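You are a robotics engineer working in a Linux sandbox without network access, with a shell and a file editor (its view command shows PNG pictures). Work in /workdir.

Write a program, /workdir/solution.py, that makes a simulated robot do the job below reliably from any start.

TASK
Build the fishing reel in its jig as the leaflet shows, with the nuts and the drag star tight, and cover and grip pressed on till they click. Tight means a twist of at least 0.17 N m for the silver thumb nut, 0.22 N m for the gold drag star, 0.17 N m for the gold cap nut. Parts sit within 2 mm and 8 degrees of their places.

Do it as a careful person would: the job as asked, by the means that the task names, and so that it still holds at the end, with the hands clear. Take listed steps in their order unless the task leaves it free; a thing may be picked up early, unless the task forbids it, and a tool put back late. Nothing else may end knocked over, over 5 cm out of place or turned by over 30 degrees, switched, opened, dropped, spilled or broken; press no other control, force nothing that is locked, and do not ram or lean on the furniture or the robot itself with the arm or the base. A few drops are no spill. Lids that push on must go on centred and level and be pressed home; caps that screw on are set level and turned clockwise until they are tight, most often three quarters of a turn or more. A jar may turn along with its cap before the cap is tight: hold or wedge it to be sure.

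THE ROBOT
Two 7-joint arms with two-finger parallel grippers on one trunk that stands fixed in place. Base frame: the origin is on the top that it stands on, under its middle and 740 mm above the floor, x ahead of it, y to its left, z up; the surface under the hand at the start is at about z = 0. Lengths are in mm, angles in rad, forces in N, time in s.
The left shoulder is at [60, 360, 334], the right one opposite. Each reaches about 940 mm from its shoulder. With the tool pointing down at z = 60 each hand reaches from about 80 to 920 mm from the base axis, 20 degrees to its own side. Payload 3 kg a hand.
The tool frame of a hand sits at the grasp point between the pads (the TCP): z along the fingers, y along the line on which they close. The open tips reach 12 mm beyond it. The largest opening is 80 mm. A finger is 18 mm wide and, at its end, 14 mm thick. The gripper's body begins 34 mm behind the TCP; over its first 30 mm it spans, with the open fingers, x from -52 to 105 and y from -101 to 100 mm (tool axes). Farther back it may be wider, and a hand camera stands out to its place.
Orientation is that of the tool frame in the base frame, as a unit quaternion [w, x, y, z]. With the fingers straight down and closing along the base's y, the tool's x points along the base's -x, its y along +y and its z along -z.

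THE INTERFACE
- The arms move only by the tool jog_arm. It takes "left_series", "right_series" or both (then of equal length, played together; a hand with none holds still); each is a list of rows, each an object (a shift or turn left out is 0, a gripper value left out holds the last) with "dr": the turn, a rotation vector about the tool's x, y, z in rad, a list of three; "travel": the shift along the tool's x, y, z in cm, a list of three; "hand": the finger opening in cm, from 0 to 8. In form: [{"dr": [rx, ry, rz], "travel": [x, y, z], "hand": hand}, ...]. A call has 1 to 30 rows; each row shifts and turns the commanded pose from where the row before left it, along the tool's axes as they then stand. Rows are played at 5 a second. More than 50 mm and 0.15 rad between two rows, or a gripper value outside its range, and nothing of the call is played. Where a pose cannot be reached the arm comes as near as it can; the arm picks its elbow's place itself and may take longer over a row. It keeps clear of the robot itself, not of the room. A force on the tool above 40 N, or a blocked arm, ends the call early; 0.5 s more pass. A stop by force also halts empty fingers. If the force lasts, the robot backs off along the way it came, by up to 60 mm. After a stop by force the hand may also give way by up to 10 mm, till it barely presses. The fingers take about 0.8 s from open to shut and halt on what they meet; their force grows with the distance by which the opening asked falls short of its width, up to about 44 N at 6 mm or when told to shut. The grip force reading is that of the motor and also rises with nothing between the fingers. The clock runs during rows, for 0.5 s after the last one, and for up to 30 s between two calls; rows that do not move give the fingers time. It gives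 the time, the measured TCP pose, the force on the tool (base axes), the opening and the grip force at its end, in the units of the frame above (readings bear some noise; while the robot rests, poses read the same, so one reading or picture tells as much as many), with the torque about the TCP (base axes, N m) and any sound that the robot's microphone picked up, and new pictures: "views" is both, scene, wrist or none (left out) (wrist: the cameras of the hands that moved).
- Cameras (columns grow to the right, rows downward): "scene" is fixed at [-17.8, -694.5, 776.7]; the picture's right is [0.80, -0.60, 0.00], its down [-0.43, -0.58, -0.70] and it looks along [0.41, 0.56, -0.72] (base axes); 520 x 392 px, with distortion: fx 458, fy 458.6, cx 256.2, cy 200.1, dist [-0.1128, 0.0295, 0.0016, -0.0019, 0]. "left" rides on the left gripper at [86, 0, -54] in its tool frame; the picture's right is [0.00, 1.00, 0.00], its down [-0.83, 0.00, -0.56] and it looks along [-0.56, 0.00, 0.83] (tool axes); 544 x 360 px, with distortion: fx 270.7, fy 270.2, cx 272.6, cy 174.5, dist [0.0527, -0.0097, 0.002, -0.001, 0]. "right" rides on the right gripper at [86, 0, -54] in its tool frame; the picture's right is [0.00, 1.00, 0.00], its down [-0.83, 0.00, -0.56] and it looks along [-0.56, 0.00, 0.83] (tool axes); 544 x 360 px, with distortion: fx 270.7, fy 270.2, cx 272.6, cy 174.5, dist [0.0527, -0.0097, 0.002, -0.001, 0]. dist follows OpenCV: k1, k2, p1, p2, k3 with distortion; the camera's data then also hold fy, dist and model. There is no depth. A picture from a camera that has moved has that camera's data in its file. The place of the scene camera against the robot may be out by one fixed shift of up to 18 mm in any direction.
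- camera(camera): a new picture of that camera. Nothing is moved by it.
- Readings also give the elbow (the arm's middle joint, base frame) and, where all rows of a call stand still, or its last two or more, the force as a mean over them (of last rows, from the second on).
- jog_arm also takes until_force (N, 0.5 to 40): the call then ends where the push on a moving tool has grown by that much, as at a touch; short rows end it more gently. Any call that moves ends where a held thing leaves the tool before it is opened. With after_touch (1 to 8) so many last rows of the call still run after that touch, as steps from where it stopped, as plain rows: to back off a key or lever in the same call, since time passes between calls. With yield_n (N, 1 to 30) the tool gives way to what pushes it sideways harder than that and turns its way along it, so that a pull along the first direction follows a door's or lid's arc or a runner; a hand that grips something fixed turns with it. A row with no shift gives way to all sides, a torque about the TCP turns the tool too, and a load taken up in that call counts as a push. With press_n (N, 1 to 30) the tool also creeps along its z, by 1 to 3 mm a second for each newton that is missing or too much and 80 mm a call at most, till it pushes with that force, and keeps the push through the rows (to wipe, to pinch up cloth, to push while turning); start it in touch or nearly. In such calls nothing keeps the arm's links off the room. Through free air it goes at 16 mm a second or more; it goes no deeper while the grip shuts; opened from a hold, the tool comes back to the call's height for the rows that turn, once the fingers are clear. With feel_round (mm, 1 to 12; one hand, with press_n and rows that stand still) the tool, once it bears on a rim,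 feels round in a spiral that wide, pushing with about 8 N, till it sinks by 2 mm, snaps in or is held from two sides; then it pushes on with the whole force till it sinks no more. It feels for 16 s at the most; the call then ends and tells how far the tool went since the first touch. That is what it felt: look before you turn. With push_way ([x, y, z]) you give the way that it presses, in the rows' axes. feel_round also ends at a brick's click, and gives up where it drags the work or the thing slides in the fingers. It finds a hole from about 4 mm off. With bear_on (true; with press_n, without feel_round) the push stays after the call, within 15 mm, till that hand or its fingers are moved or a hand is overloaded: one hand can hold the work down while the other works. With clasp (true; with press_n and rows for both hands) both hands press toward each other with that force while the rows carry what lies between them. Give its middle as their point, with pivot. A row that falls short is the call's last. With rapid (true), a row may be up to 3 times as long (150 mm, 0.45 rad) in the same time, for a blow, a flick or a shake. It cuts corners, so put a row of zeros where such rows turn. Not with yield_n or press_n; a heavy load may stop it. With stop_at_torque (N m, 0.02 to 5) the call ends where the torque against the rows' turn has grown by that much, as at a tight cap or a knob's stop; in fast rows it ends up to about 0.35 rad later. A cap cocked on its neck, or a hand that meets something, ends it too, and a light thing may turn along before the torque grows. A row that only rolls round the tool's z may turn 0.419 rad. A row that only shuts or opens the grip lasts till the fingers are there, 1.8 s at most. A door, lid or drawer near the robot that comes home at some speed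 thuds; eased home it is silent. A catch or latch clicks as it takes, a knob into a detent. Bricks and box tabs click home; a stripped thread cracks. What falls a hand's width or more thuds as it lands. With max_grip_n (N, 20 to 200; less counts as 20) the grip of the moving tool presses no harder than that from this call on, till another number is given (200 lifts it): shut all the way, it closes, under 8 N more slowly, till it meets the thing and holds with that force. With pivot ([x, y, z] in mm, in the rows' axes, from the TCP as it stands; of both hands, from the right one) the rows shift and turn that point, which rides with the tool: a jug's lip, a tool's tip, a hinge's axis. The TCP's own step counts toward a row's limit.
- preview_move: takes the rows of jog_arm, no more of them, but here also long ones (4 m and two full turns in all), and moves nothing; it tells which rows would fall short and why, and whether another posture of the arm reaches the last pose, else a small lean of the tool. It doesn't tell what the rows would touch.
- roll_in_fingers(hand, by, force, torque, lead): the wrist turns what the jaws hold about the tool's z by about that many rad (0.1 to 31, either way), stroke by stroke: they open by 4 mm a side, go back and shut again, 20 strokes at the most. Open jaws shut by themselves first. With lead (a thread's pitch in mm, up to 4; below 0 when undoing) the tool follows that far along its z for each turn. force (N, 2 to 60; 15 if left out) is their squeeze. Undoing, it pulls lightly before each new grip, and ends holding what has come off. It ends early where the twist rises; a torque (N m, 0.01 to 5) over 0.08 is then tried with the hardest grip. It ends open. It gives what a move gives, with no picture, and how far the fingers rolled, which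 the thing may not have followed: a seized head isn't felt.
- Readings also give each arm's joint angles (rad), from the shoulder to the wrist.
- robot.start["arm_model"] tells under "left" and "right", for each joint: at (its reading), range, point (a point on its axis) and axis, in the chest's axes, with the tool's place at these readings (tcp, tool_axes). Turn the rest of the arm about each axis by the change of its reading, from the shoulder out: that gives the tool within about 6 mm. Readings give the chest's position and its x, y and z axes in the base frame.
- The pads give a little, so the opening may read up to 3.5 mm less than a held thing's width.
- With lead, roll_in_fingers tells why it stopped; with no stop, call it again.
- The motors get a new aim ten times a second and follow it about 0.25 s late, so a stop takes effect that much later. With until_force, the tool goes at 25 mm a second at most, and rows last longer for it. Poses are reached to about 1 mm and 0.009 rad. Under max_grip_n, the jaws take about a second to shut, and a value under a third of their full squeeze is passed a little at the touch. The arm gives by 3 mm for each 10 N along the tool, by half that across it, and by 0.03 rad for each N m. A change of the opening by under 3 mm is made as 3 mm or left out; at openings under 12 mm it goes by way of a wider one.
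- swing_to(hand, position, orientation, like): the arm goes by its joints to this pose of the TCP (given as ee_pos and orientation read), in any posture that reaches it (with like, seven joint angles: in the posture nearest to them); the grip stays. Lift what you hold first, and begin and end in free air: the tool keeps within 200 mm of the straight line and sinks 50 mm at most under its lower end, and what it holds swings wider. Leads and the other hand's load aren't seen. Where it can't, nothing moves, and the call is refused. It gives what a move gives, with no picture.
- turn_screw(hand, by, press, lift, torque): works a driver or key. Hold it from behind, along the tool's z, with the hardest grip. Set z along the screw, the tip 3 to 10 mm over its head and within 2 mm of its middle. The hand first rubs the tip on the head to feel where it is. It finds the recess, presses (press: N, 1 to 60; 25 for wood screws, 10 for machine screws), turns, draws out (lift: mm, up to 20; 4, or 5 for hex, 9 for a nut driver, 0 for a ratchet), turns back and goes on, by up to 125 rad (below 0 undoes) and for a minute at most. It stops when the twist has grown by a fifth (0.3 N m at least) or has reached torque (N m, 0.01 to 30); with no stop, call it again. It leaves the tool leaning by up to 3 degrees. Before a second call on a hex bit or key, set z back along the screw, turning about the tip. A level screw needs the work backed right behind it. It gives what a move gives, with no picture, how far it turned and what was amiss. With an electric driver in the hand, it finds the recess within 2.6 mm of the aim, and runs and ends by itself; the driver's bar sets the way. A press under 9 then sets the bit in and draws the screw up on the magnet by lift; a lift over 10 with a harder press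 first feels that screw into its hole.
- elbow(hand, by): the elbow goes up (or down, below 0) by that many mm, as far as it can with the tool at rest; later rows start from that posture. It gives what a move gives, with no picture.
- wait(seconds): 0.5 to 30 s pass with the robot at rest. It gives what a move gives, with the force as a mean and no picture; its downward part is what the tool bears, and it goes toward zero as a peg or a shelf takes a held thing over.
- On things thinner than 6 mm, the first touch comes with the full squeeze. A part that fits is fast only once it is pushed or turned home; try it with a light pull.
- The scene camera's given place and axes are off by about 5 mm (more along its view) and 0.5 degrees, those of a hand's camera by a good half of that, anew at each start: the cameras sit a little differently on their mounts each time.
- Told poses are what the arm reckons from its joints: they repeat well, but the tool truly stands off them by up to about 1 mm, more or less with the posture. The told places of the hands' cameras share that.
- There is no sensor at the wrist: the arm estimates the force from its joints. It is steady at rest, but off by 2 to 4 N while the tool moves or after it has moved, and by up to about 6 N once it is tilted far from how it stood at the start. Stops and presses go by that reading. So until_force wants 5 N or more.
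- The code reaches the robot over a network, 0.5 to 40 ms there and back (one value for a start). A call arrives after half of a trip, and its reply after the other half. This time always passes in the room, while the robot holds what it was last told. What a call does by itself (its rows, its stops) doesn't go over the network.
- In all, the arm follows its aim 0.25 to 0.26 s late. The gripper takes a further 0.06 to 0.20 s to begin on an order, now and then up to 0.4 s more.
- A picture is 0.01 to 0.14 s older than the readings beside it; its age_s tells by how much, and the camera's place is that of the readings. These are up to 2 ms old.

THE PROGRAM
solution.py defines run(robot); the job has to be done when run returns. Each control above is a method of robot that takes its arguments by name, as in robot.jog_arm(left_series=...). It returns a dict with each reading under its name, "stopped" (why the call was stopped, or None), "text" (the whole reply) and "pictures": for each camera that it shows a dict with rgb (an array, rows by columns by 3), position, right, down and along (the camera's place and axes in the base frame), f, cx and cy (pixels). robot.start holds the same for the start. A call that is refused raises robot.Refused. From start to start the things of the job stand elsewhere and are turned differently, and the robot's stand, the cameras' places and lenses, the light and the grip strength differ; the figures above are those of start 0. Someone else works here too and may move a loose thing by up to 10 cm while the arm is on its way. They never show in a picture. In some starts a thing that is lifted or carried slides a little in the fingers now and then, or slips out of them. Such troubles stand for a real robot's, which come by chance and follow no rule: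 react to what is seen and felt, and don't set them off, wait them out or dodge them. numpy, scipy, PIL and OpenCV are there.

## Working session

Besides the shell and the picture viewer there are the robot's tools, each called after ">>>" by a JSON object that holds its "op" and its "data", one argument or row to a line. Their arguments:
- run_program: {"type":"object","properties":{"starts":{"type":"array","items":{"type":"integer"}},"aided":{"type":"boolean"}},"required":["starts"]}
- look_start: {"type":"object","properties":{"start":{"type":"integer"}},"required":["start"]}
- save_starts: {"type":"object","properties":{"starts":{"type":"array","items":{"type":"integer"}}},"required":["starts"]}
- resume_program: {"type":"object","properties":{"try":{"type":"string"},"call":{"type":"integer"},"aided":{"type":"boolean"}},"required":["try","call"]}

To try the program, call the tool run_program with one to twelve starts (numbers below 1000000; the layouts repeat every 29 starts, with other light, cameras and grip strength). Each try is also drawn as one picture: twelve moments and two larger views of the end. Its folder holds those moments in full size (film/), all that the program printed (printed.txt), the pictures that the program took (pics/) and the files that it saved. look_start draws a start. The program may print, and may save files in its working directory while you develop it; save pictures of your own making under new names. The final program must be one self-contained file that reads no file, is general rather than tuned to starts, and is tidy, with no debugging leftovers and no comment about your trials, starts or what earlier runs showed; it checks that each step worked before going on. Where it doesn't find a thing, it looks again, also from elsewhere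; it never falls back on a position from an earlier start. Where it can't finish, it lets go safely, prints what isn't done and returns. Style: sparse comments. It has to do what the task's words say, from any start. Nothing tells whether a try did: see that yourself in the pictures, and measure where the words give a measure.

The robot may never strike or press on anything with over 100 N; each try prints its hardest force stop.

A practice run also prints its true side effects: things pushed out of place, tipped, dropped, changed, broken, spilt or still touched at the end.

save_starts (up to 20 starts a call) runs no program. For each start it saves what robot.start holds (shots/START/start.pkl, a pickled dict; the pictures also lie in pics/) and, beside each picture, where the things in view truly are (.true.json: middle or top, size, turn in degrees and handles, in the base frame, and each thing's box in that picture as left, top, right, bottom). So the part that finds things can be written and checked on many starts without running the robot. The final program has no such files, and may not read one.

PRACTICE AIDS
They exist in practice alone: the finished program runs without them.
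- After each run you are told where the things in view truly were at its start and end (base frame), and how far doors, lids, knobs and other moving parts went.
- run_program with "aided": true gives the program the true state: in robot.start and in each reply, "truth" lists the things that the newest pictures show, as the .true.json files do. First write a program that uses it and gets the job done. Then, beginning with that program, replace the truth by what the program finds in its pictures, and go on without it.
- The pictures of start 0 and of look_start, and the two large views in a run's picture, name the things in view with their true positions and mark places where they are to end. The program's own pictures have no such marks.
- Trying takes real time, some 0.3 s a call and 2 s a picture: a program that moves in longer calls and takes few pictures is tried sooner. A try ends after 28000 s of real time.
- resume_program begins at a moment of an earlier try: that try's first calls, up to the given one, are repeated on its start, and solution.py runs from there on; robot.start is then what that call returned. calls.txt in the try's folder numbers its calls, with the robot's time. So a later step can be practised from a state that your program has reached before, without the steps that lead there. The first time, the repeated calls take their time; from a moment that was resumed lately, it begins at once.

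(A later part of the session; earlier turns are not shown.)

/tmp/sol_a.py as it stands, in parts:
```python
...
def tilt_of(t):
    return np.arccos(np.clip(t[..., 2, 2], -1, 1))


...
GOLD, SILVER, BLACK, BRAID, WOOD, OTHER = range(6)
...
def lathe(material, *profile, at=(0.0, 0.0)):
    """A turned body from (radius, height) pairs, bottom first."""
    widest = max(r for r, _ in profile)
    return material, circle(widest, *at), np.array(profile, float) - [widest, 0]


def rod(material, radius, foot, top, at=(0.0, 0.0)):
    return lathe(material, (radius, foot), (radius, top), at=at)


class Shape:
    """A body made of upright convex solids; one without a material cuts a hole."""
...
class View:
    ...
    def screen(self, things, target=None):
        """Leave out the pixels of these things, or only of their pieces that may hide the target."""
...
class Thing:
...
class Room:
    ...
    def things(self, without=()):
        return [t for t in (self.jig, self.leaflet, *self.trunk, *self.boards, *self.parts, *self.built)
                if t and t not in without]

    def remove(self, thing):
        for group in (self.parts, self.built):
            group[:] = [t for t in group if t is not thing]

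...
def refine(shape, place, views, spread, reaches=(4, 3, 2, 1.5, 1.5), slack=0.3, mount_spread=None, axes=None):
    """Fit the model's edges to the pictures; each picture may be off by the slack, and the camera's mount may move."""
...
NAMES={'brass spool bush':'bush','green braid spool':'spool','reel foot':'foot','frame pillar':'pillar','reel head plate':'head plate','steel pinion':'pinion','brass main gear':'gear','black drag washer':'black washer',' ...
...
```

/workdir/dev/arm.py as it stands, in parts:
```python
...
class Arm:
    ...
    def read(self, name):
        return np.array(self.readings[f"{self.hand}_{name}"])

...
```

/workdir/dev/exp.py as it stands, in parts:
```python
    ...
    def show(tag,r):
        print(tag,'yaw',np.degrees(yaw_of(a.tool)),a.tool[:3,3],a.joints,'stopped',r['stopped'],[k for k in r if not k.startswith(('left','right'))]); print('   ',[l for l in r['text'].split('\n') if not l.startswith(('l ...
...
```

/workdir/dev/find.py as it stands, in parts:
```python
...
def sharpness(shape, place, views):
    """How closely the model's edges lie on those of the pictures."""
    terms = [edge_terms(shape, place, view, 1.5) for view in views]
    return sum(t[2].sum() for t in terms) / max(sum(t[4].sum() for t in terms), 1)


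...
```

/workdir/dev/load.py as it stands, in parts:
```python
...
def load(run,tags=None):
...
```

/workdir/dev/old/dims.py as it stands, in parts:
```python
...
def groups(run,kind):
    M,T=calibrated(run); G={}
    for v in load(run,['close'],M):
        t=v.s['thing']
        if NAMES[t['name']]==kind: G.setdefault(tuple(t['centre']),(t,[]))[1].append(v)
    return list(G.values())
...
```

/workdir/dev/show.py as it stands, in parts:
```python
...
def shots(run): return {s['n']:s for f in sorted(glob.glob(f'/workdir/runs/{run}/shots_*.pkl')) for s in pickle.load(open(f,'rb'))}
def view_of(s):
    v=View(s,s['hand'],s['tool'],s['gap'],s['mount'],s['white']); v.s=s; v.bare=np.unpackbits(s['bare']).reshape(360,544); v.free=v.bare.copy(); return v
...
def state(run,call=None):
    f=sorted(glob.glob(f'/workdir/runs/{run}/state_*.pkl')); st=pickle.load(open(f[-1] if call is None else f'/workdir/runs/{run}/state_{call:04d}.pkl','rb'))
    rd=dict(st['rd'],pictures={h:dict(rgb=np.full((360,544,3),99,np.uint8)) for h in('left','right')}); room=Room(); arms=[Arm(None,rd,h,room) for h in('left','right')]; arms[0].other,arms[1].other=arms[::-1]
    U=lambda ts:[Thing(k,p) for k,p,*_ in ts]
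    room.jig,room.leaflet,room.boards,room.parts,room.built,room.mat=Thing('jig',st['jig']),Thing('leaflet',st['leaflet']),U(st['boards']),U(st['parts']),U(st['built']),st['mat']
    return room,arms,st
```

```bash
cd /workdir; awk '/STEP 18/,/STEP 19/' runs/034_start42/log.txt | grep -v press | cut -c1-200; cat dev/view.py
```

```text
[1533] == STEP 18 grip t 2535.10 real 4490.20 cpu 635.24 MB 444
[1546] plan grip (160.26 -22.39 14.30) 95.71 - False 4.84 left drop 0.00 hold (-9.00 0.00 14.50) lean -75.00 cpu 57.60
[1553]   there? 0.48 0.40 1.00 False 0
[1553]   pick shift (0.09 0.31 -0.20) tilt 95.91 - q (0.43 2.00) (0.19 0.21 0.21 0.23 0.20)
[1556]   gap 27.30 26.80 20.60 (-0.28 -0.23 -0.38) (-0.40 0.30 -0.20)
[1557]    held (-0.07 0.07 -0.01) px 0.64 (0.36 0.19 0.18 0.17) true -
[1562]    held (-0.12 0.05 0.44) px 0.97 (0.45 0.32 0.30 0.25) true -
[1564]   set down (142.00 -7.17 13.40) 1.11
[1573] plan grip (150.24 -19.67 14.76) 85.90 - True 2.35 left drop 0.00 hold (-3.00 0.00 20.50) lean -45.00 cpu 5.22
[1582]   there? 0.56 0.35 1.00 False 0
[1582]   pick shift (-0.05 0.28 -0.29) tilt 86.13 - q (0.45 2.00) (0.29 0.27 0.35 0.32 0.20)
[1585]   gap 27.30 26.80 16.30 (-0.04 0.61 0.40) (-2.30 0.20 1.20)
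[1586]    held (-8.25 -0.02 -0.22) px 15.09 (0.31 0.30 0.27 0.39) true -
[1586]    SLID
[1592]    held (-0.13 0.05 -0.02) px 0.33 (0.47 0.29 0.19 0.26) true -
[1592]   host crank (-0.42 0.23 0.66) (0.02 0.02 -3.04) (0.29 0.31 0.09 0.06 0.03) yaw -5.17 <0.2 1.4 0.1 y-95.0 t0>
[1594]    held (0.04 0.04 0.02) px 0.16 (0.48 0.25 0.22 0.33) true -
[1595]    lower 24.72 (-1.90 -0.90 0.20) True 
[1619]    felt nothing
[1620]   inserted (0.67 -0.11 24.12) drop 0.00 inside 20.00
[1620] TROUBLE the grip does not go in
[1625]    held (-5.33 0.04 6.05) px 8.03 (0.29 0.53 0.50 0.51) true -
[1625]    SLID
[1627]   set down (360.00 20.43 1.65) -1.33
[1638] plan grip (359.09 7.78 14.51) 7.52 - True 0.19 right drop 0.00 hold (0.00 0.00 25.00) lean 0.00 cpu 1.26
[1648]   there? 0.56 0.46 1.00 False 0
[1648]   pick shift (-0.45 -0.15 0.01) tilt 8.60 - q (0.49 2.00) (0.20 0.22 0.33 0.12 0.22)
[1651]   gap 28.10 26.80 20.50 (-1.01 -0.48 -0.26) (-0.60 -1.30 0.40)
[1652]    held (0.07 -0.14 0.08) px 0.47 (0.42 0.31 0.31 0.26) true -
[1658]    held (0.17 0.08 -0.14) px 0.24 (0.54 0.30 0.26 0.27) true -
[1658]   host crank (-0.89 0.05 0.87) (0.01 -0.00 -0.04) (0.44 0.07 0.09 0.02 0.03) yaw -5.21 <1.1 1.3 -0.7 y-95.0 t0>
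[1660]    held (0.15 0.08 -0.14) px 0.29 (0.49 0.29 0.29 0.29) true -
[1661]    lower 19.34 (0.10 -1.50 0.70) True 
[1662]   inserted (-0.00 0.13 19.24) drop 0.00 inside 20.00
[1693]   host crank (-0.05 -0.12 -0.96) (0.00 0.00 0.11) (0.48 0.33 0.17 0.06 0.10) yaw -5.10 <1.1 1.4 0.2 y-95.0 t0>
[1693]   check (-0.21 5.87 4.42 7.52) (-0.07 -0.04 -0.06 -0.08) 0 (0.04 0.08 -0.21) true -
[1697]   host crank (0.35 0.85 0.26) (-0.01 -0.01 0.05) (0.52 0.40 0.52 0.10 0.05) yaw -5.05 <0.8 0.5 -0.0 y-95.0 t0>
[1697]   check (-0.34 25.52 23.98 26.98 28.55) (-0.10 -0.08 -0.10 -0.11 -0.12) 0 (0.41 0.52 -0.34) true -
[1703]   found grip (427.63 192.18 14.19) 95.62 200.11 -
[1717] plan grip (424.09 191.89 13.97) 94.21 - False 6.41 left drop 0.00 hold (-9.00 0.00 10.00) lean -90.00 cpu 18.25
[1727]   there? 0.61 0.41 1.00 False 0
[1727]   pick shift (1.02 0.19 0.79) tilt 94.04 - q (0.56 2.00) (0.17 0.21 0.18 0.38 0.37)
[1730]   gap 26.70 26.80 17.10 (-0.65 0.00 -0.03) (-0.20 -1.10 1.00)
[1731]    held (0.34 -0.05 -0.84) px 1.59 (0.43 0.39 0.26 0.20) true -
[1737]    held (0.64 0.03 0.13) px 1.44 (0.60 0.40 0.39 0.22) true -
[1739]   set down (344.00 23.97 13.40) 1.47
[1752] plan grip (360.03 23.37 16.19) 53.13 - True 1.67 left drop 0.00 hold (-3.00 0.00 23.50) lean -30.00 cpu 4.12
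[1760]   there? 0.50 0.43 1.00 False 0
[1760]   pick shift (0.28 0.04 0.11) tilt 52.24 - q (0.42 2.00) (0.23 0.22 0.25 0.12 0.16)
[1763]   gap 27.00 26.80 21.30 (-0.34 -0.37 0.51) (-2.40 -0.90 -0.70)
[1764]    held (-0.77 -0.13 -0.02) px 1.80 (0.41 0.35 0.29 0.28) true -
[1770]    held (-0.77 -0.09 0.11) px 1.28 (0.44 0.27 0.27 0.24) true -
[1770]   host crank (0.17 -0.43 -0.08) (0.02 0.01 0.23) (0.34 0.14 0.13 0.05 0.05) yaw -4.82 <0.6 0.9 0.1 y-95.0 t0>
[1772]    held (-0.39 -0.01 -0.15) px 1.23 (0.52 0.33 0.33 0.31) true -
[1773]    lower 23.47 (-0.80 -1.90 2.20) True 
[1781]    felt (0.82 -1.75) (-0.30 -1.10 1.80)
[1783]    lower 21.07 (-0.30 -0.40 2.70) True 
[1807]    felt nothing
[1808]   inserted (0.62 -0.75 20.27) drop 0.00 inside 20.00
[1808] TROUBLE the grip does not go in
[1813]    held (-0.13 -0.08 0.06) px 0.28 (0.31 0.21 0.19 0.18) true -
[1815]   set down (150.01 -21.04 0.00) 0.37
[1824] plan grip (143.37 -11.89 14.93) 93.98 - False 7.79 left drop 3.00 hold (-3.00 0.00 14.50) lean -60.00 cpu 93.97
[1830]   there? 0.64 0.54 1.00 False 0
[1830]   pick shift (0.11 -0.16 0.13) tilt 93.54 - q (0.60 1.96) (0.34 0.31 0.33 0.29)
[1833]   gap 27.00 26.80 16.90 (-0.66 -0.35 -1.18) (0.90 -1.00 2.00)
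[1834]    held (0.11 0.15 -0.08) px 0.53 (0.41 0.18 0.29 0.16) true -
[1841]    held (1.06 0.05 -0.56) px 0.55 (0.45 0.14 0.14 0.13) true -
[1843]   set down (360.00 7.97 13.40) 1.95
[1853] plan grip (358.10 24.86 14.54) 92.88 - False 5.81 right drop 0.00 hold (3.00 0.00 16.00) lean 75.00 cpu 81.82
[1864]   there? 0.62 0.54 1.00 False 0
[1864]   pick shift (-0.45 -0.30 -0.76) tilt 90.00 - q (0.57 2.00) (0.19 0.33 0.18 0.29 0.25)
[1867]   gap 27.00 26.80 16.80 (0.29 0.55 -0.15) (1.00 -1.80 1.40)
[1868]    held (-0.19 -0.04 -0.17) px 0.72 (0.47 0.33 0.28 0.31) true -
[1871]    held (-0.00 -0.10 -0.37) px 1.18 (0.76 0.22 0.22 0.16) true -
[1873]   set down (360.00 7.97 13.38) 0.41
[1885] plan grip (360.43 23.64 14.04) 93.39 - False 5.46 right drop 0.00 hold (3.00 0.00 16.00) lean 75.00 cpu 85.14
[1892]   there? 0.59 0.60 1.00 False 0
[1892]   pick shift (-0.10 0.31 -0.36) tilt 90.00 - q (0.57 2.00) (0.28 0.29 0.27 0.27 0.26)
[1895]   gap 27.00 26.80 17.20 (-0.31 0.26 0.19) (-1.10 -0.80 1.20)
[1896]    held (-0.35 0.06 -0.19) px 1.07 (0.48 0.42 0.30 0.30) true -
[1902]    held (-0.72 -0.09 -0.08) px 1.46 (0.57 0.18 0.17 0.14) true -
[1904]   set down (352.00 37.83 13.38) 0.19
[1913] plan grip (361.34 21.76 14.42) 85.03 - False 3.82 right drop 0.00 hold (-3.00 0.00 20.50) lean -75.00 cpu 64.45
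[1922]   there? 0.49 0.44 1.00 False 0
[1922]   pick shift (0.19 0.13 -0.07) tilt 85.26 - q (0.47 2.00) (0.23 0.20 0.20 0.17 0.21)
[1925]   gap 27.30 26.80 16.70 (0.16 0.05 0.53) (0.30 -2.70 1.10)
[1926]    held (0.04 0.05 0.13) px 0.41 (0.40 0.25 0.25 0.17) true -
[1932]    held (-0.07 -0.06 0.39) px 1.12 (0.43 0.33 0.24 0.15) true -
[1934]   set down (352.00 37.83 13.40) 1.77
[1946] plan grip (358.89 21.82 13.80) 91.68 - False 4.32 left drop 0.00 hold (-9.00 0.00 19.00) lean -75.00 cpu 63.68
[1957]   there? 0.60 0.51 1.00 False 0
[1957]   pick shift (0.25 0.75 0.44) tilt 91.78 - q (0.58 2.00) (0.15 0.26 0.27 0.34 0.31)
[1960]   gap 27.00 26.80 16.20 (0.24 0.08 -0.11) (1.10 0.50 1.70)
[1961]    held (0.03 -0.19 -0.73) px 1.96 (0.55 0.48 0.47 0.24) true -
[1966]    held (0.39 0.30 -0.23) px 0.86 (0.55 0.32 0.26 0.32) true -
[1968]   set down (360.00 39.97 13.40) 0.43
[1979] plan grip (360.30 24.03 15.08) 92.02 - True 3.22 left drop 0.00 hold (-6.00 0.00 23.50) lean -60.00 cpu 9.71
[1988]   there? 0.66 0.58 1.00 False 0
[1988]   pick shift (0.12 -0.38 0.23) tilt 91.56 - q (0.65 2.00) (0.34 0.30 0.45 0.34 0.35)
[1991]   gap 27.00 26.80 17.00 (-0.90 -0.10 0.15) (-1.30 -2.00 1.70)
[1992]    held (-0.40 0.17 -0.10) px 1.24 (0.53 0.39 0.23 0.21) true -
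[1998]    held (-0.63 0.03 1.24) px 2.04 (0.45 0.46 0.37 0.35) true -
[1998]   host crank (-0.22 -0.86 -0.33) (-0.00 -0.00 0.39) (0.30 0.19 0.09 0.04 0.04) yaw -4.42 <0.8 0.6 0.4 y-95.0 t0>
[2000]    held (-0.49 -0.02 0.71) px 1.06 (0.59 0.41 0.52 0.34) true -
[2001]    lower 1.69 (-0.40 -3.90 7.20) False 
[2002]   inserted (0.56 -0.57 1.69) drop 0.00 inside 20.00
[2024]   host crank (0.41 0.63 0.04) (0.00 -0.00 -0.31) (0.66 0.13 0.22 0.10 0.10) yaw -4.73 <0.4 0.1 0.3 y-95.0 t0>
[2024]   check (0.46 4.47 6.04 7.48) (0.77 0.35 0.33 0.32) 0 (1.05 0.10 0.46) true -
[2025] == STEP 19 grip t 3447.40 real 6313.10 cpu 1208.17 MB 445
def sample(image, pixels, how=cv2.INTER_LINEAR):
    return cv2.remap(image, pixels.astype(np.float32), None, how, borderMode=cv2.BORDER_REPLICATE)


def blur(image, sigma):
    return cv2.GaussianBlur(image.astype(np.float32), (0, 0), sigma)


def above(value, level, width):
    return np.clip((value - level) / (2 * width) + 0.5, 0, 1)


def white_of(picture):
    """The camera's colour cast, read from the open grey fingers in the picture's corners."""
    corners = np.log(blur(picture["rgb"], 1.5) + 6)[-25:, np.r_[:60, -60:0]].reshape(-1, 3)
    grey = corners[corners.mean(1) >= np.median(corners.mean(1))].mean(0)
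    return np.exp(np.clip(grey - grey.mean(), -0.12, 0.12)).astype(np.float32)


class View:
    """One picture of a hand camera."""

    def __init__(self, picture, hand, tool, gap, mount, white):
        self.hand, self.tool, self.gap, self.mount = hand, tool, gap, mount
        self.rgb, self.white = picture["rgb"], white
        self.size = np.array(self.rgb.shape[1::-1])
        self.focal = np.array([picture["f"], picture.get("fy", picture["f"])])
        self.centre = np.array([picture["cx"], picture["cy"]])
        self.dist = np.array(picture.get("dist", np.zeros(5)), float)
        axes = Rotation.from_matrix(np.c_[picture["right"], picture["down"], picture["along"]]).as_matrix()
        self.told = pose(picture["position"], axes)
        self.tone = np.log(blur(self.rgb, 0.6) / white + 14) @ np.float32([[0.33, 1.3, 0.6], [0.34, -1.3, 0.6], [0.33, 0, -1.2]])
        self.bare = np.pad(np.ones(self.size[::-1] - 4, np.uint8), 2)
        self.free = self.bare

    @property
    def frame(self):
        return self.told @ self.mount

    @property
    def eye(self):
        return self.frame[:3, 3]

    def project(self, points):
        return self.pixels(apply(inv(self.frame), points))

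    def pixels(self, p):
        depth = np.maximum(p[..., 2], 1e-3)
        x, y = np.clip(p[..., 0] / depth, -1.5, 1.5), np.clip(p[..., 1] / depth, -1.5, 1.5)
        k1, k2, p1, p2, k3 = self.dist.tolist()
        r = x * x + y * y
        radial = 1 + r * (k1 + r * (k2 + r * k3))
        bent = [x * radial + 2 * p1 * x * y + p2 * (r + 2 * x * x), y * radial + 2 * p2 * x * y + p1 * (r + 2 * y * y)]
        return np.stack(bent, -1) * self.focal.astype(p.dtype) + self.centre.astype(p.dtype)

    def rays(self, pixels):
        plain = (np.reshape(pixels, (-1, 1, 2)).astype(float) - self.centre) / self.focal
        plain = cv2.undistortPoints(plain, np.eye(3), self.dist)[:, 0]
        return unit(np.c_[plain, np.ones(len(plain))]) @ self.frame[:3, :3].T

    def cells(self, pixels):
        """Row and column of each pixel; those outside the picture get its rim, which is never free."""
        index = np.clip(pixels + 0.5, 0, self.size - 1).astype(np.int32)
        return index[..., 1], index[..., 0]

    def frames(self, points, radius=0.0):
        """Whether balls round these points reach into the picture."""
        p = apply(inv(self.frame), points)
        return (np.abs(p[..., :2]) < p[..., 2:] * self.size / self.focal / 2 + radius).all(-1) & (p[..., 2] > 0)

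    def shows(self, points):
        return (self.free[self.cells(self.project(points))] > 0) & self.frames(points)

    def cover(self, mask, points, margin):
        """Blank the outline of a convex cloud of points."""
        p = apply(inv(self.frame), points)
        if not self.frames(points).all():
            ends = p[::max(1, len(p) // 8)]
            p = np.vstack([p, np.linspace(ends[:, None], ends[None], 25).reshape(-1, 3)])
        p = p[p[:, 2] > 5]
        if len(p):
            outline = cv2.convexHull(np.round(self.pixels(p)).astype(np.int32))
            cv2.fillConvexPoly(mask, outline, 0)
            if margin:
                cv2.polylines(mask, [outline], True, 0, 2 * margin)

    def screen(self, things, target=None):
        """Leave out the pixels of these things, or only of their pieces that may hide the target."""
        self.free = self.bare.copy()
        limit, level = (np.linalg.norm(target.middle - self.eye), target.points[:, 2].min() + 2) if target else (np.inf, -np.inf)
        for thing in things:
            if thing.kind.endswith("board") or not self.frames(thing.middle, 1.5 * thing.shape.radius):
                continue
            for cloud in thing.shape.clouds[thing.shape.slab:]:
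                cloud = apply(thing.pose, cloud)
                if np.linalg.norm(cloud.mean(0) - self.eye) < limit and cloud[:, 2].max() > level:
                    self.cover(self.free, cloud, round(1.5 + thing.shape.cell))

    @cached_property
    def evidence(self):
        """Per pixel, from -100 to 100: each material facing up and facing aside, then edges of 8 slants."""
        light = np.log(blur(self.rgb, 0.6) / self.white + 8)
        red, blue, light = light[..., 0] - light[..., 1], light[..., 2] - light[..., 1], light.mean(2)
        mat = above(-red, 0.08, 0.03) * above(red, -0.45, 0.1) * above(blue, -0.3, 0.05)
        wood = above(red, 0.1, 0.03) * above(-blue, 0.2, 0.04) * above(blue, -0.6, 0.05)
        ground = (mat + wood)[::4, ::4] + 1e-3
        level = blur(ground * (light - 0.33 * wood)[::4, ::4], 10) / blur(ground, 10)
        light = light - cv2.resize(level, self.size)
        grey = above(-np.hypot(red + 0.01, np.minimum(blue, np.maximum(blue - 0.08, 0))), -0.085, 0.035)
        bright, dark = above(light, 0.6, 0.15), above(-light, 0.75, 0.25)
        gold = above(red, -0.03, 0.05) * np.maximum(above(-blue, 0.6, 0.06), above(-blue, 0.17, 0.05) * above(light, 0.72, 0.08))
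        braid = above(-red, 0.45, 0.1)
        silver = np.maximum(grey * above(light, 0.2, 0.15), bright * (1 - gold) * above(blue, -0.17, 0.04))
        black = np.maximum(grey * above(-light, -0.7, 0.15), 0.8 * dark * (1 - gold) * (1 - braid))
        plain = (mat + wood) * above(light - 0.33 * wood, -0.3, 0.15)
        maps = [2 * gold - 1, np.maximum(2 * gold - 1, 0.6 * dark - 0.6),
                2 * silver - 1, np.maximum(grey, silver) * 0.8 - 0.2 * plain - np.maximum(gold, braid),
                2 * black - 1, 2 * black - 1, 2 * braid - 1, np.maximum(2 * braid - 1, dark - 1),
                wood - mat, np.maximum(wood - mat, dark - 1), 1 - 2 * mat, 1 - 2 * (mat + wood)]
        across, down = (cv2.Sobel(self.tone, -1, i, 1 - i, scale=0.125) for i in (1, 0))
        xx, xy, yy = ((a * b).sum(2) for a, b in ((across, across), (across, down), (down, down)))
        for angle in np.arange(8) * np.pi / 8:
            c, s = np.float32([np.cos(angle), np.sin(angle)])
            steep = np.sqrt(np.maximum(c * c * xx + 2 * c * s * xy + s * s * yy, 0))
            steep = np.maximum(steep - 1.2 * np.sqrt(np.maximum(xx + yy - steep ** 2, 0)) - 0.015, 0)
            maps.append(1.6 * blur(steep / (steep + 0.08), 0.6) - 0.35)
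        return np.dstack([(100 * np.clip(layer, -1, 1)).astype(np.int8) for layer in maps])

    def edge_offsets(self, pixels, normals, reach):
        """Distance along each normal to the likeliest edge, and how strong that edge is."""
        steps = np.arange(-reach - 1, reach + 1.1, 0.5)
        across = normals[:, ::-1] * [1, -1]
        line = pixels[:, None] + steps[:, None] * normals[:, None]
        profile = sum(sample(self.tone, line + s * across[:, None], cv2.INTER_CUBIC) for s in (-1, 0, 1)) / 3
        slope = np.linalg.norm(profile[:, 2:] - profile[:, :-2], axis=2)
        left, mid, right = slope[:, :-2], slope[:, 1:-1], slope[:, 2:]
        steps = steps[2:-2]
        merit = np.where((mid >= left) & (mid >= right), mid / (mid + 0.15), 0) * np.exp(-0.7 * (steps / reach) ** 2)
        pick = np.arange(len(pixels)), merit.argmax(1)
        shift = 0.25 * (right[pick] - left[pick]) / np.maximum(2 * mid[pick] - left[pick] - right[pick], 1e-6)
        return steps[pick[1]] + np.clip(shift, -0.25, 0.25), mid[pick] * (merit[pick] > 0)
```

```bash
cd /workdir; python3 dev/show.py 034_start42 | grep "'grip'" | grep inspect | cut -c1-50 | tr '\n' ';'; cat dev/shape.py
```

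```text
284 right [161.6 -20.4 106.6] [('inspect', ['grip';285 left [161.2 -17.3 106.6] [('inspect', ['grip'];286 left [180.5 -31.8 104.4] [('inspect', ['grip'];291 left [150.3 -21.4 104.8] [('inspect', ['grip'];292 left [154.6 -20.7 104.6] [('inspect', ['grip'];293 left [150.6 -42.5 102.3] [('inspect', ['grip'];301 left [378.5  12.8 106. ] [('inspect', ['grip'];302 left [360.2   6.3 106.3] [('inspect', ['grip'];303 left [338.9  23.5 106. ] [('inspect', ['grip'];320 right [410.1 181.4 101.3] [('inspect', ['grip';321 right [412.4 201.6 102.5] [('inspect', ['grip';322 right [391.6 213.3  94. ] [('inspect', ['grip';327 left [360.8  44.9 101.7] [('inspect', ['grip'];328 left [350.9  39.6 102.8] [('inspect', ['grip'];329 left [339.1  23.6 102.5] [('inspect', ['grip'];337 left [160.8 -39.3 104.7] [('inspect', ['grip'];338 left [150.3 -39.1 105.2] [('inspect', ['grip'];343 left [371.4   5.3 102. ] [('inspect', ['grip'];344 left [350.9   7.8 103.4] [('inspect', ['grip'];345 left [338.6  24.2 102.2] [('inspect', ['grip'];350 right [378.9  35.1 102.1] [('inspect', ['grip';351 right [376.1  33.  102.8] [('inspect', ['grip';352 right [371.2   5.1 102. ] [('inspect', ['grip';357 right [360.    2.2 102.4] [('inspect', ['grip';358 right [376.3  15.2 102.7] [('inspect', ['grip';359 right [382.2  23.7 101.7] [('inspect', ['grip';364 right [338.6  24.4 101.9] [('inspect', ['grip';365 right [351.5  39.6 102.6] [('inspect', ['grip';366 right [339.  -12.6  93.8] [('inspect', ['grip';371 left [349.6  42.6 102.4] [('inspect', ['grip'];372 left [342.   23.8 103. ] [('inspect', ['grip'];373 left [381.1 -12.7  94.3] [('inspect', ['grip'];GOLD, SILVER, BLACK, BRAID, WOOD, OTHER = range(6)
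OUTLOOKS = np.array([[np.sqrt(1 - z * z) * np.cos(2.39996 * i), np.sqrt(1 - z * z) * np.sin(2.39996 * i), z]
                     for i, z in enumerate(np.linspace(-1, 1, 240))])


def circle(r, x=0.0, y=0.0):
    a = np.linspace(0, TURN, int(np.clip(4 * r, 20, 120)), endpoint=False)
    return np.c_[x + r * np.cos(a), y + r * np.sin(a)]


def oblong(dx, dy, x=0.0, y=0.0):
    return np.array([[-dx, -dy], [dx, -dy], [dx, dy], [-dx, dy]]) / 2 + [x, y]


def hull(*outlines):
    return cv2.convexHull(np.vstack(outlines).astype(np.float32))[:, 0].astype(float)


def prism(material, outline, foot, top):
    return material, outline, np.array([[0.0, foot], [0.0, top]])


def lathe(material, *profile, at=(0.0, 0.0)):
    """A turned body from (radius, height) pairs, bottom first."""
    widest = max(r for r, _ in profile)
    return material, circle(widest, *at), np.array(profile, float) - [widest, 0]


def rod(material, radius, foot, top, at=(0.0, 0.0)):
    return lathe(material, (radius, foot), (radius, top), at=at)


class Shape:
    """A body made of upright convex solids; one without a material cuts a hole."""

    def __init__(self, *solids, cell=0.5, detail=90):
        self.cell, self.detail, self.slab = cell, detail, int(solids[0][0] == WOOD)
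        self.clouds = [np.vstack([np.c_[o + grow * unit(o - o.mean(0)), np.full(len(o), z)] for grow, z in profile[k:k + 2]])
                       for material, o, profile in solids if material is not None for k in range(len(profile) - 1)]
        corners = np.vstack(self.clouds)
        wrapping = ConvexHull(corners)
        self.corners, self.facets = corners[wrapping.vertices], np.unique(wrapping.equations.round(3), axis=0)
        self.low, self.high = corners.min(0), corners.max(0)
        self.middle, self.radius = (self.low + self.high) / 2, np.linalg.norm(self.high - self.low) / 2
        self.origin = self.low - 2 * cell
        self.grid = np.full(np.ceil((self.high - self.low) / cell).astype(int) + 4, -1, np.int8)
        x, y, z = (self.origin[i] + (np.arange(n) + 0.5) * cell for i, n in enumerate(self.grid.shape))
        rows = []
        for material, outline, profile in solids:
            sides = np.c_[np.roll(outline, -1, 0) - outline, np.zeros(len(outline))]
            normals = unit(np.cross(sides, Z))
            outside = reduce(np.maximum, ((x[:, None] - p[0]) * n[0] + (y - p[1]) * n[1] for p, n in zip(outline, normals)))
            grown = np.interp(z, profile[:, 1], profile[:, 0], -np.inf, -np.inf)
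            self.grid[outside[..., None] < grown] = -1 if material is None else material
            rows += self.edges_of(outline, sides, normals, profile, -1 if material is None else 1)
        self.keep_open_edges(np.array(rows))
        self.sample_skin()
        self.sketches = {}

    @cached_property
    def centroid(self):
        return self.origin + (np.argwhere(self.grid >= 0).mean(0) + 0.5) * self.cell

    @cached_property
    def rests(self):
        """The directions that point down when the body lies still on a flat top."""
        normals, levels = self.facets[:, :3], self.facets[:, 3]
        feet = self.centroid - (normals @ self.centroid + levels)[:, None] * normals
        return unit(normals[(feet @ normals.T + levels).max(1) < 0.05])

    def material(self, points):
        index = np.clip(((points - self.origin) / self.cell).astype(int), 0, np.array(self.grid.shape) - 1)
        return self.grid[index[..., 0], index[..., 1], index[..., 2]]

    def edges_of(self, outline, sides, normals, profile, sign):
        """Rows of point, tangent, the two faces' normals, sharpness and length."""
        def spread(length):
            n = max(1, round(length / (3 * self.cell)))
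            return [((i + 0.5) / n, length / n) for i in range(n)]

        rises = np.diff(profile, axis=0)
        slopes = np.vstack([[0, -1], unit(rises[:, ::-1] * [1, -1]), [0, 1]])
        rows, round_one = [], np.ptp(profile[:, 0]) > 0
        for start, side, normal, before in zip(np.c_[outline, 0 * outline[:, 0]], sides, normals, np.roll(normals, 1, 0)):
            faces, last = (sign * slopes @ [n, Z] for n in (normal, before))
            for k, level in enumerate(profile @ [normal, Z]):
                size = 1 + round_one * profile[k, 0] / (np.ptp(outline[:, 0]) / 2)
                rows += [[*(start + t * side + level), *unit(side), *faces[k], *faces[k + 1], 1, length * size]
                         for t, length in spread(np.linalg.norm(side))]
            for k in np.flatnonzero(rises[:, 1] > 0):
                foot, way = np.array([profile[k], rises[k]]) @ [unit(normal + before), Z]
                rows += [[*(start + foot + t * way), *unit(way), *faces[k + 1], *last[k + 1], normal @ before < 0.75, length]
                         for t, length in spread(np.linalg.norm(way))]
        return rows

    def keep_open_edges(self, rows):
        point, a, b, sharp = rows[:, :3], rows[:, 6:9].copy(), rows[:, 9:12].copy(), rows[:, 12] > 0
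        lap = np.where(sharp, (a * b).sum(1), 0)[:, None]
        a, b = (1.3 * self.cell * (p - lap * q) / (1 - lap ** 2) for p, q in ((a, b), (b, a)))
        around = np.array([self.material(point + i * a + j * b) for i in (-1, 1) for j in (-1, 1)])
        count = (around >= 0).sum(0)
        for which, odd_one, flip in ((3, around[1] < 0, 6), (3, around[2] < 0, 9), (1, around[1] >= 0, 9), (1, around[2] >= 0, 6)):
            rows[(count == which) & odd_one & sharp, flip:flip + 3] *= -1
        mixed = (count == 2) & (around.max(0) != np.where(around < 0, 9, around).min(0))
        keep = np.where(sharp, (count % 2 == 1) | mixed, (around[0] >= 0) & (around[3] < 0))
        self.point, self.tangent, self.face_a, self.face_b = np.split(rows[keep, :12], 4, 1)
        self.sharp, self.length, self.inner = sharp[keep], rows[keep, 13], (sharp & (count > 1))[keep]

    def sample_skin(self):
        solid = self.grid >= 0
        points = self.origin + (np.argwhere(solid & ~ndimage.binary_erosion(solid)) + 0.5) * self.cell
        spacing = max(1.5, self.cell * np.sqrt(len(points) / 1500))
        mixed = np.random.default_rng(0).permutation(len(points))
        _, keep, count = np.unique(points[mixed] // spacing, axis=0, return_index=True, return_counts=True)
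        self.skin, self.skin_area = points[mixed[keep]], count * self.cell ** 2
        offsets = np.argwhere(np.ones((5, 5, 5))) - 2
        self.skin_normal = unit((self.material(self.skin[:, None] + offsets * self.cell) < 0) @ offsets.astype(float))
        self.skin_material = self.material(self.skin)
        rims = self.point[self.sharp & ~self.inner]
        shell = np.vstack([rims[np.unique(rims // (4 * self.cell), axis=0, return_index=True)[1]],
                           self.skin[np.unique(self.skin // 3.5, axis=0, return_index=True)[1]]])
        self.shell = shell[shell[:, 2] > self.clouds[0][:, 2].max() + 1] if self.slab else shell

    def hides(self, points, eye):
        """Whether the body stands between these points and the eye, all in its own frame."""
        way = unit(eye - points)
        with np.errstate(divide="ignore", invalid="ignore"):
            a, b = (self.low - points) / way, (self.high - points) / way
        near = np.maximum(np.nanmax(np.minimum(a, b), 1), 0)
        far = np.minimum(np.nanmin(np.maximum(a, b), 1), np.linalg.norm(eye - points, axis=1))
        hit = near < far
        if hit.any():
            steps = np.linspace(0, 1, int(np.clip((far - near)[hit].max() / 1.5, 3, 60)))
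            along = near[hit, None] + (far - near)[hit, None] * steps
            hit[hit] = (self.material(points[hit, None] + along[..., None] * way[hit, None]) >= 0).any(1)
        return hit

    def seen_edges(self, eye):
        """The edge points in view, and which of them lie on an outline."""
        way = eye - self.point
        a, b = (way * self.face_a).sum(1) > 0, (way * self.face_b).sum(1) > 0
        index = np.flatnonzero(np.where(self.inner, a & b, np.where(self.sharp, a | b, a != b)))
        off = self.point[index] + 1.6 * self.cell * unit(self.face_a[index] + self.face_b[index])
        index = index[~self.hides(off, eye)]
        return index, (a != b)[index]

    def seen_skin(self, eye):
        """The skin points in view, and the area that each one shows."""
        facing = (unit(eye - self.skin) * self.skin_normal).sum(1)
        index = np.flatnonzero(facing > 0.1)
        index = index[~self.hides(self.skin[index] + 2.5 * self.cell * self.skin_normal[index], eye)]
        return index, (facing * self.skin_area)[index]

    def sketch(self, outlook):
        """A few skin and edge points as seen from one of the outlooks: point, normal or tangent, material, weight."""
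        if outlook not in self.sketches:
            eye, rows = self.middle + (250 + self.radius) * OUTLOOKS[outlook], []
            skin, area = self.seen_skin(eye)
            edges, outline = self.seen_edges(eye)
            length = self.length[edges] * np.linalg.norm(np.cross(self.tangent[edges], OUTLOOKS[outlook]), axis=1)
            for table, weight in ((np.c_[self.skin, self.skin_normal, self.skin_material][skin], area),
                                  (np.c_[self.point, self.tangent, self.length][edges], length * 3 * self.cell * (1 + outline))):
                picks = np.searchsorted(np.cumsum(weight), (np.arange(self.detail) + 0.5) / self.detail * weight.sum())
                rows.append(np.c_[table[picks], np.full(self.detail, weight.sum() / self.detail)])
            self.sketches[outlook] = np.vstack(rows).astype(np.float32)
        return self.sketches[outlook]
```

```bash
cd /workdir; python3 dev/show.py 034_start42 284 285 286 301 302 303 crop; cp /tmp/m.png /tmp/m1.png;  python3 dev/show.py 034_start42 327 328 329 350 351 352 crop
```

```text
(no output)
```

View /tmp/m1.png

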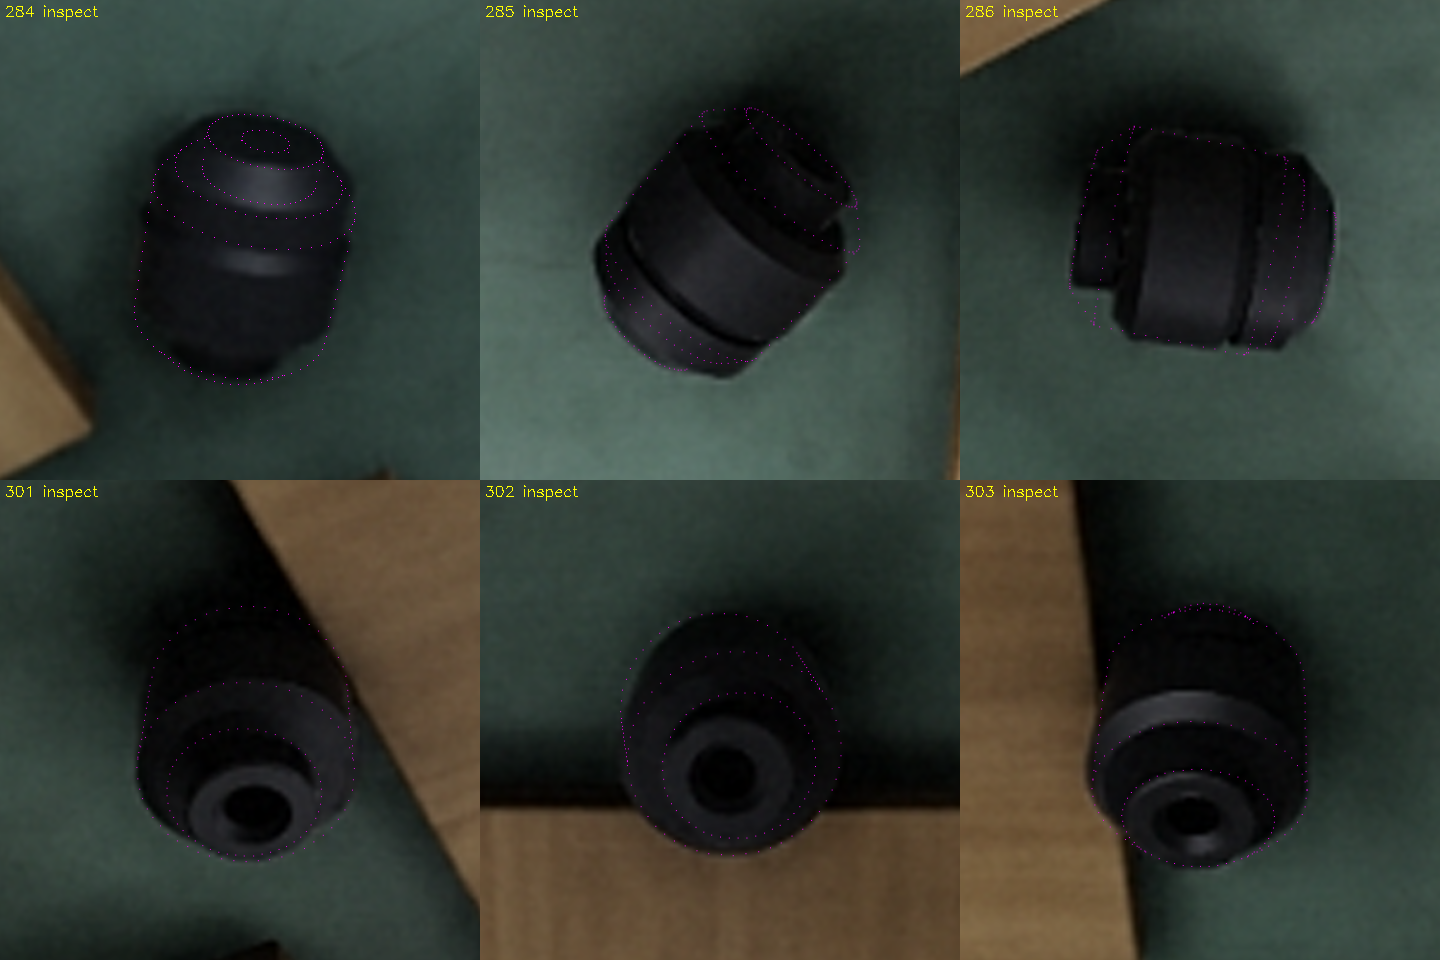

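View /tmp/m.png

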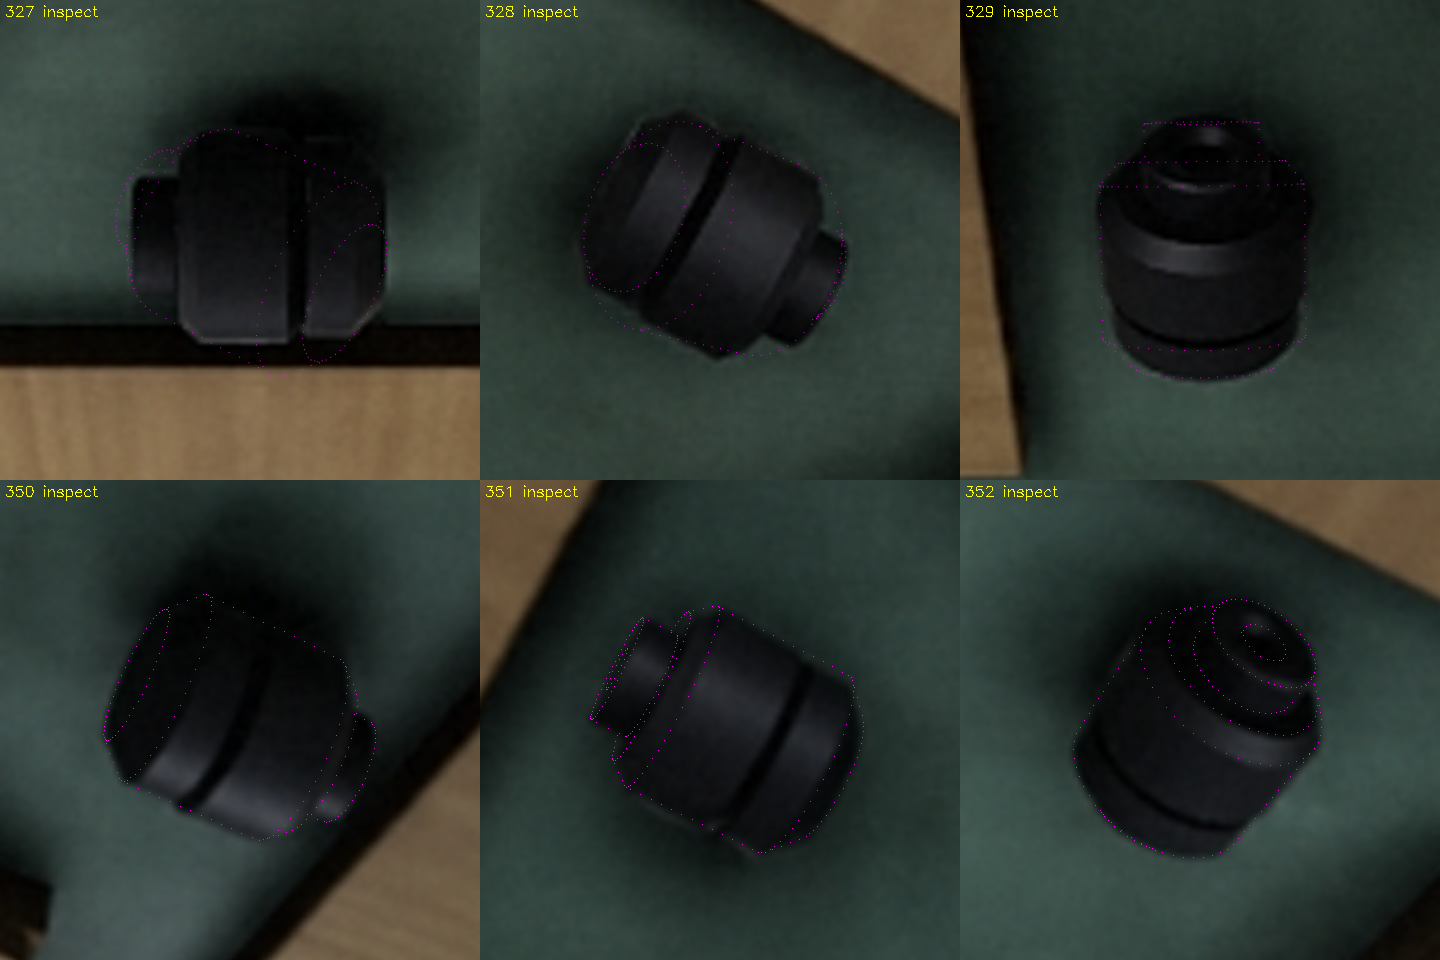

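```bash
cd /workdir; cat > /tmp/b1.py <<'E'
# collect inspections
exec(open('/workdir/dev/show.py').read().split("if __name__")[0])
out=[]
for run in sorted(os.listdir('/workdir/runs')):
    if run<'024' : continue
    sts=[pickle.load(open(f,'rb')) for f in sorted(glob.glob(f'/workdir/runs/{run}/state_*.pkl'))]
    if not sts: continue
    S=shots(run); groups={}
    for n,s in S.items():
        for tag,th in s['notes']:
            if tag=='inspect': groups.setdefault((th[0][0],th[0][1].tobytes()),[]).append(n)
    for (kind,b),ns in groups.items():
        p=np.frombuffer(b).reshape(4,4); st=[t for t in sts if t['n']<=ns[0]]
        if not st: continue
        out.append((run,kind,p,ns,st[-1]['calls']))
    print(run,len(groups),flush=True)
pickle.dump(out,open('/tmp/insp.pkl','wb'))
import collections
print(collections.Counter((k,int(np.degrees(tilt_of(p))>30)) for _,k,p,_,_ in out))
E
python3 /tmp/b1.py | tail -50; du -sh runs
```

```text
024_start2 7
025_start2 3
026_start2 7
027_start0 40
027_start11 4
027_start14 12
027_start5 7
027_start8 0
027_start9 19
028_start29 30
028_start34 22
028_start37 33
028_start38 26
028_start43 52
028_start45 2
032_start30 23
032_start32 21
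032_start33 24
032_start35 22
032_start36 23
032_start39 19
034_start41 22
034_start42 39
034_start44 24
034_start46 28
034_start47 28
034_start72 24
034_start74 3
Counter({('nut', 0): 60, ('bush', 0): 52, ('cover', 0): 46, ('pillar', 0): 43, ('foot', 1): 40, ('black washer', 0): 37, ('gear', 0): 31, ('pinion', 0): 30, ('spool', 0): 27, ('crank', 0): 22, ('sleeve', 0): 21, ('star', 0): 21, ('head plate', 0): 20, ('steel washer', 0): 19, ('cap', 0): 19, ('grip', 1): 18, ('grip', 0): 16, ('black washer', 1): 16, ('cap', 1): 7, ('nut', 1): 5, ('gear', 1): 3, ('crank', 1): 3, ('bush', 1): 2, ('cover', 1): 2, ('sleeve', 1): 1, ('pinion', 1): 1, ('steel washer', 1): 1, ('spool', 1): 1})
5.6G	runs
```

```bash
cd /workdir; cat > /tmp/b0.py <<'E'
exec(open('/workdir/dev/show.py').read().split("if __name__")[0])
exec('def state'+open('/workdir/dev/show.py').read().split("def state")[1])
I=pickle.load(open('/tmp/insp.pkl','rb'))
_c={}
def case(run,kind,p,ns,call):
    if run not in _c: _c.clear(); _c[run]=shots(run)
    S=_c[run]; room,arms,st=state(run,call); part=Thing(kind,p.copy())
    same=[t for t in room.parts if t.kind==kind]
    if same: room.remove(min(same,key=lambda t:np.linalg.norm(t.middle-part.middle)))
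    V=[view_of(S[n]) for n in ns]
    for v in V: v.screen(room.things(),part)
    T=[t for n in ns for t in S[n]['truth'] or [] if NAMES.get(t['name'])==kind and np.linalg.norm(t['centre']-part.middle)<25]
    return room,part,V,(T[0] if T else None)
E
cat > /tmp/b2.py <<'E'
exec(open('/tmp/b0.py').read())
C=[case(*i) for i in I if i[1]=='grip' and i[0]=='034_start42' and i[3][0] in (350,357,343,371,337)]
for lo,hi,r in [(0,0,0),(19,21,12),(19.5,21.5,12),(20,22,12),(20.5,22.5,12),(21,23,12),(20,21.5,12),(20.5,22,12),(20,22,11),(20,22,12.6)]:
    prof=[(7.5, 0), (7.5, 5), (11, 5), (13.4, 8)]+([(13.4,lo),(r,lo),(r,hi),(13.4,hi)] if lo else [])+[(13.4, 28), (9.4, 32)]
    sh=Shape(lathe(BLACK,*prof),rod(None,3.1,0,24))
    print(lo,hi,r,np.round([sharpness(sh,refine(sh,p.pose,V,(2,2,2,.15,.15,.15)),V) for room,p,V,t in C],3).tolist())
E
python3 /tmp/b2.py
```

```text
0 0 0 [0.348, 0.342, 0.317, 0.219, 0.415]
19 21 12 [0.361, 0.333, 0.314, 0.187, 0.377]
19.5 21.5 12 [0.377, 0.357, 0.331, 0.187, 0.41]
20 22 12 [0.351, 0.352, 0.313, 0.191, 0.394]
20.5 22.5 12 [0.328, 0.311, 0.294, 0.193, 0.366]
21 23 12 [0.343, 0.337, 0.298, 0.188, 0.365]
20 21.5 12 [0.354, 0.35, 0.323, 0.191, 0.402]
20.5 22 12 [0.335, 0.321, 0.312, 0.191, 0.378]
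20 22 11 [0.342, 0.349, 0.317, 0.191, 0.398]
20 22 12.6 [0.343, 0.345, 0.305, 0.194, 0.393]
```

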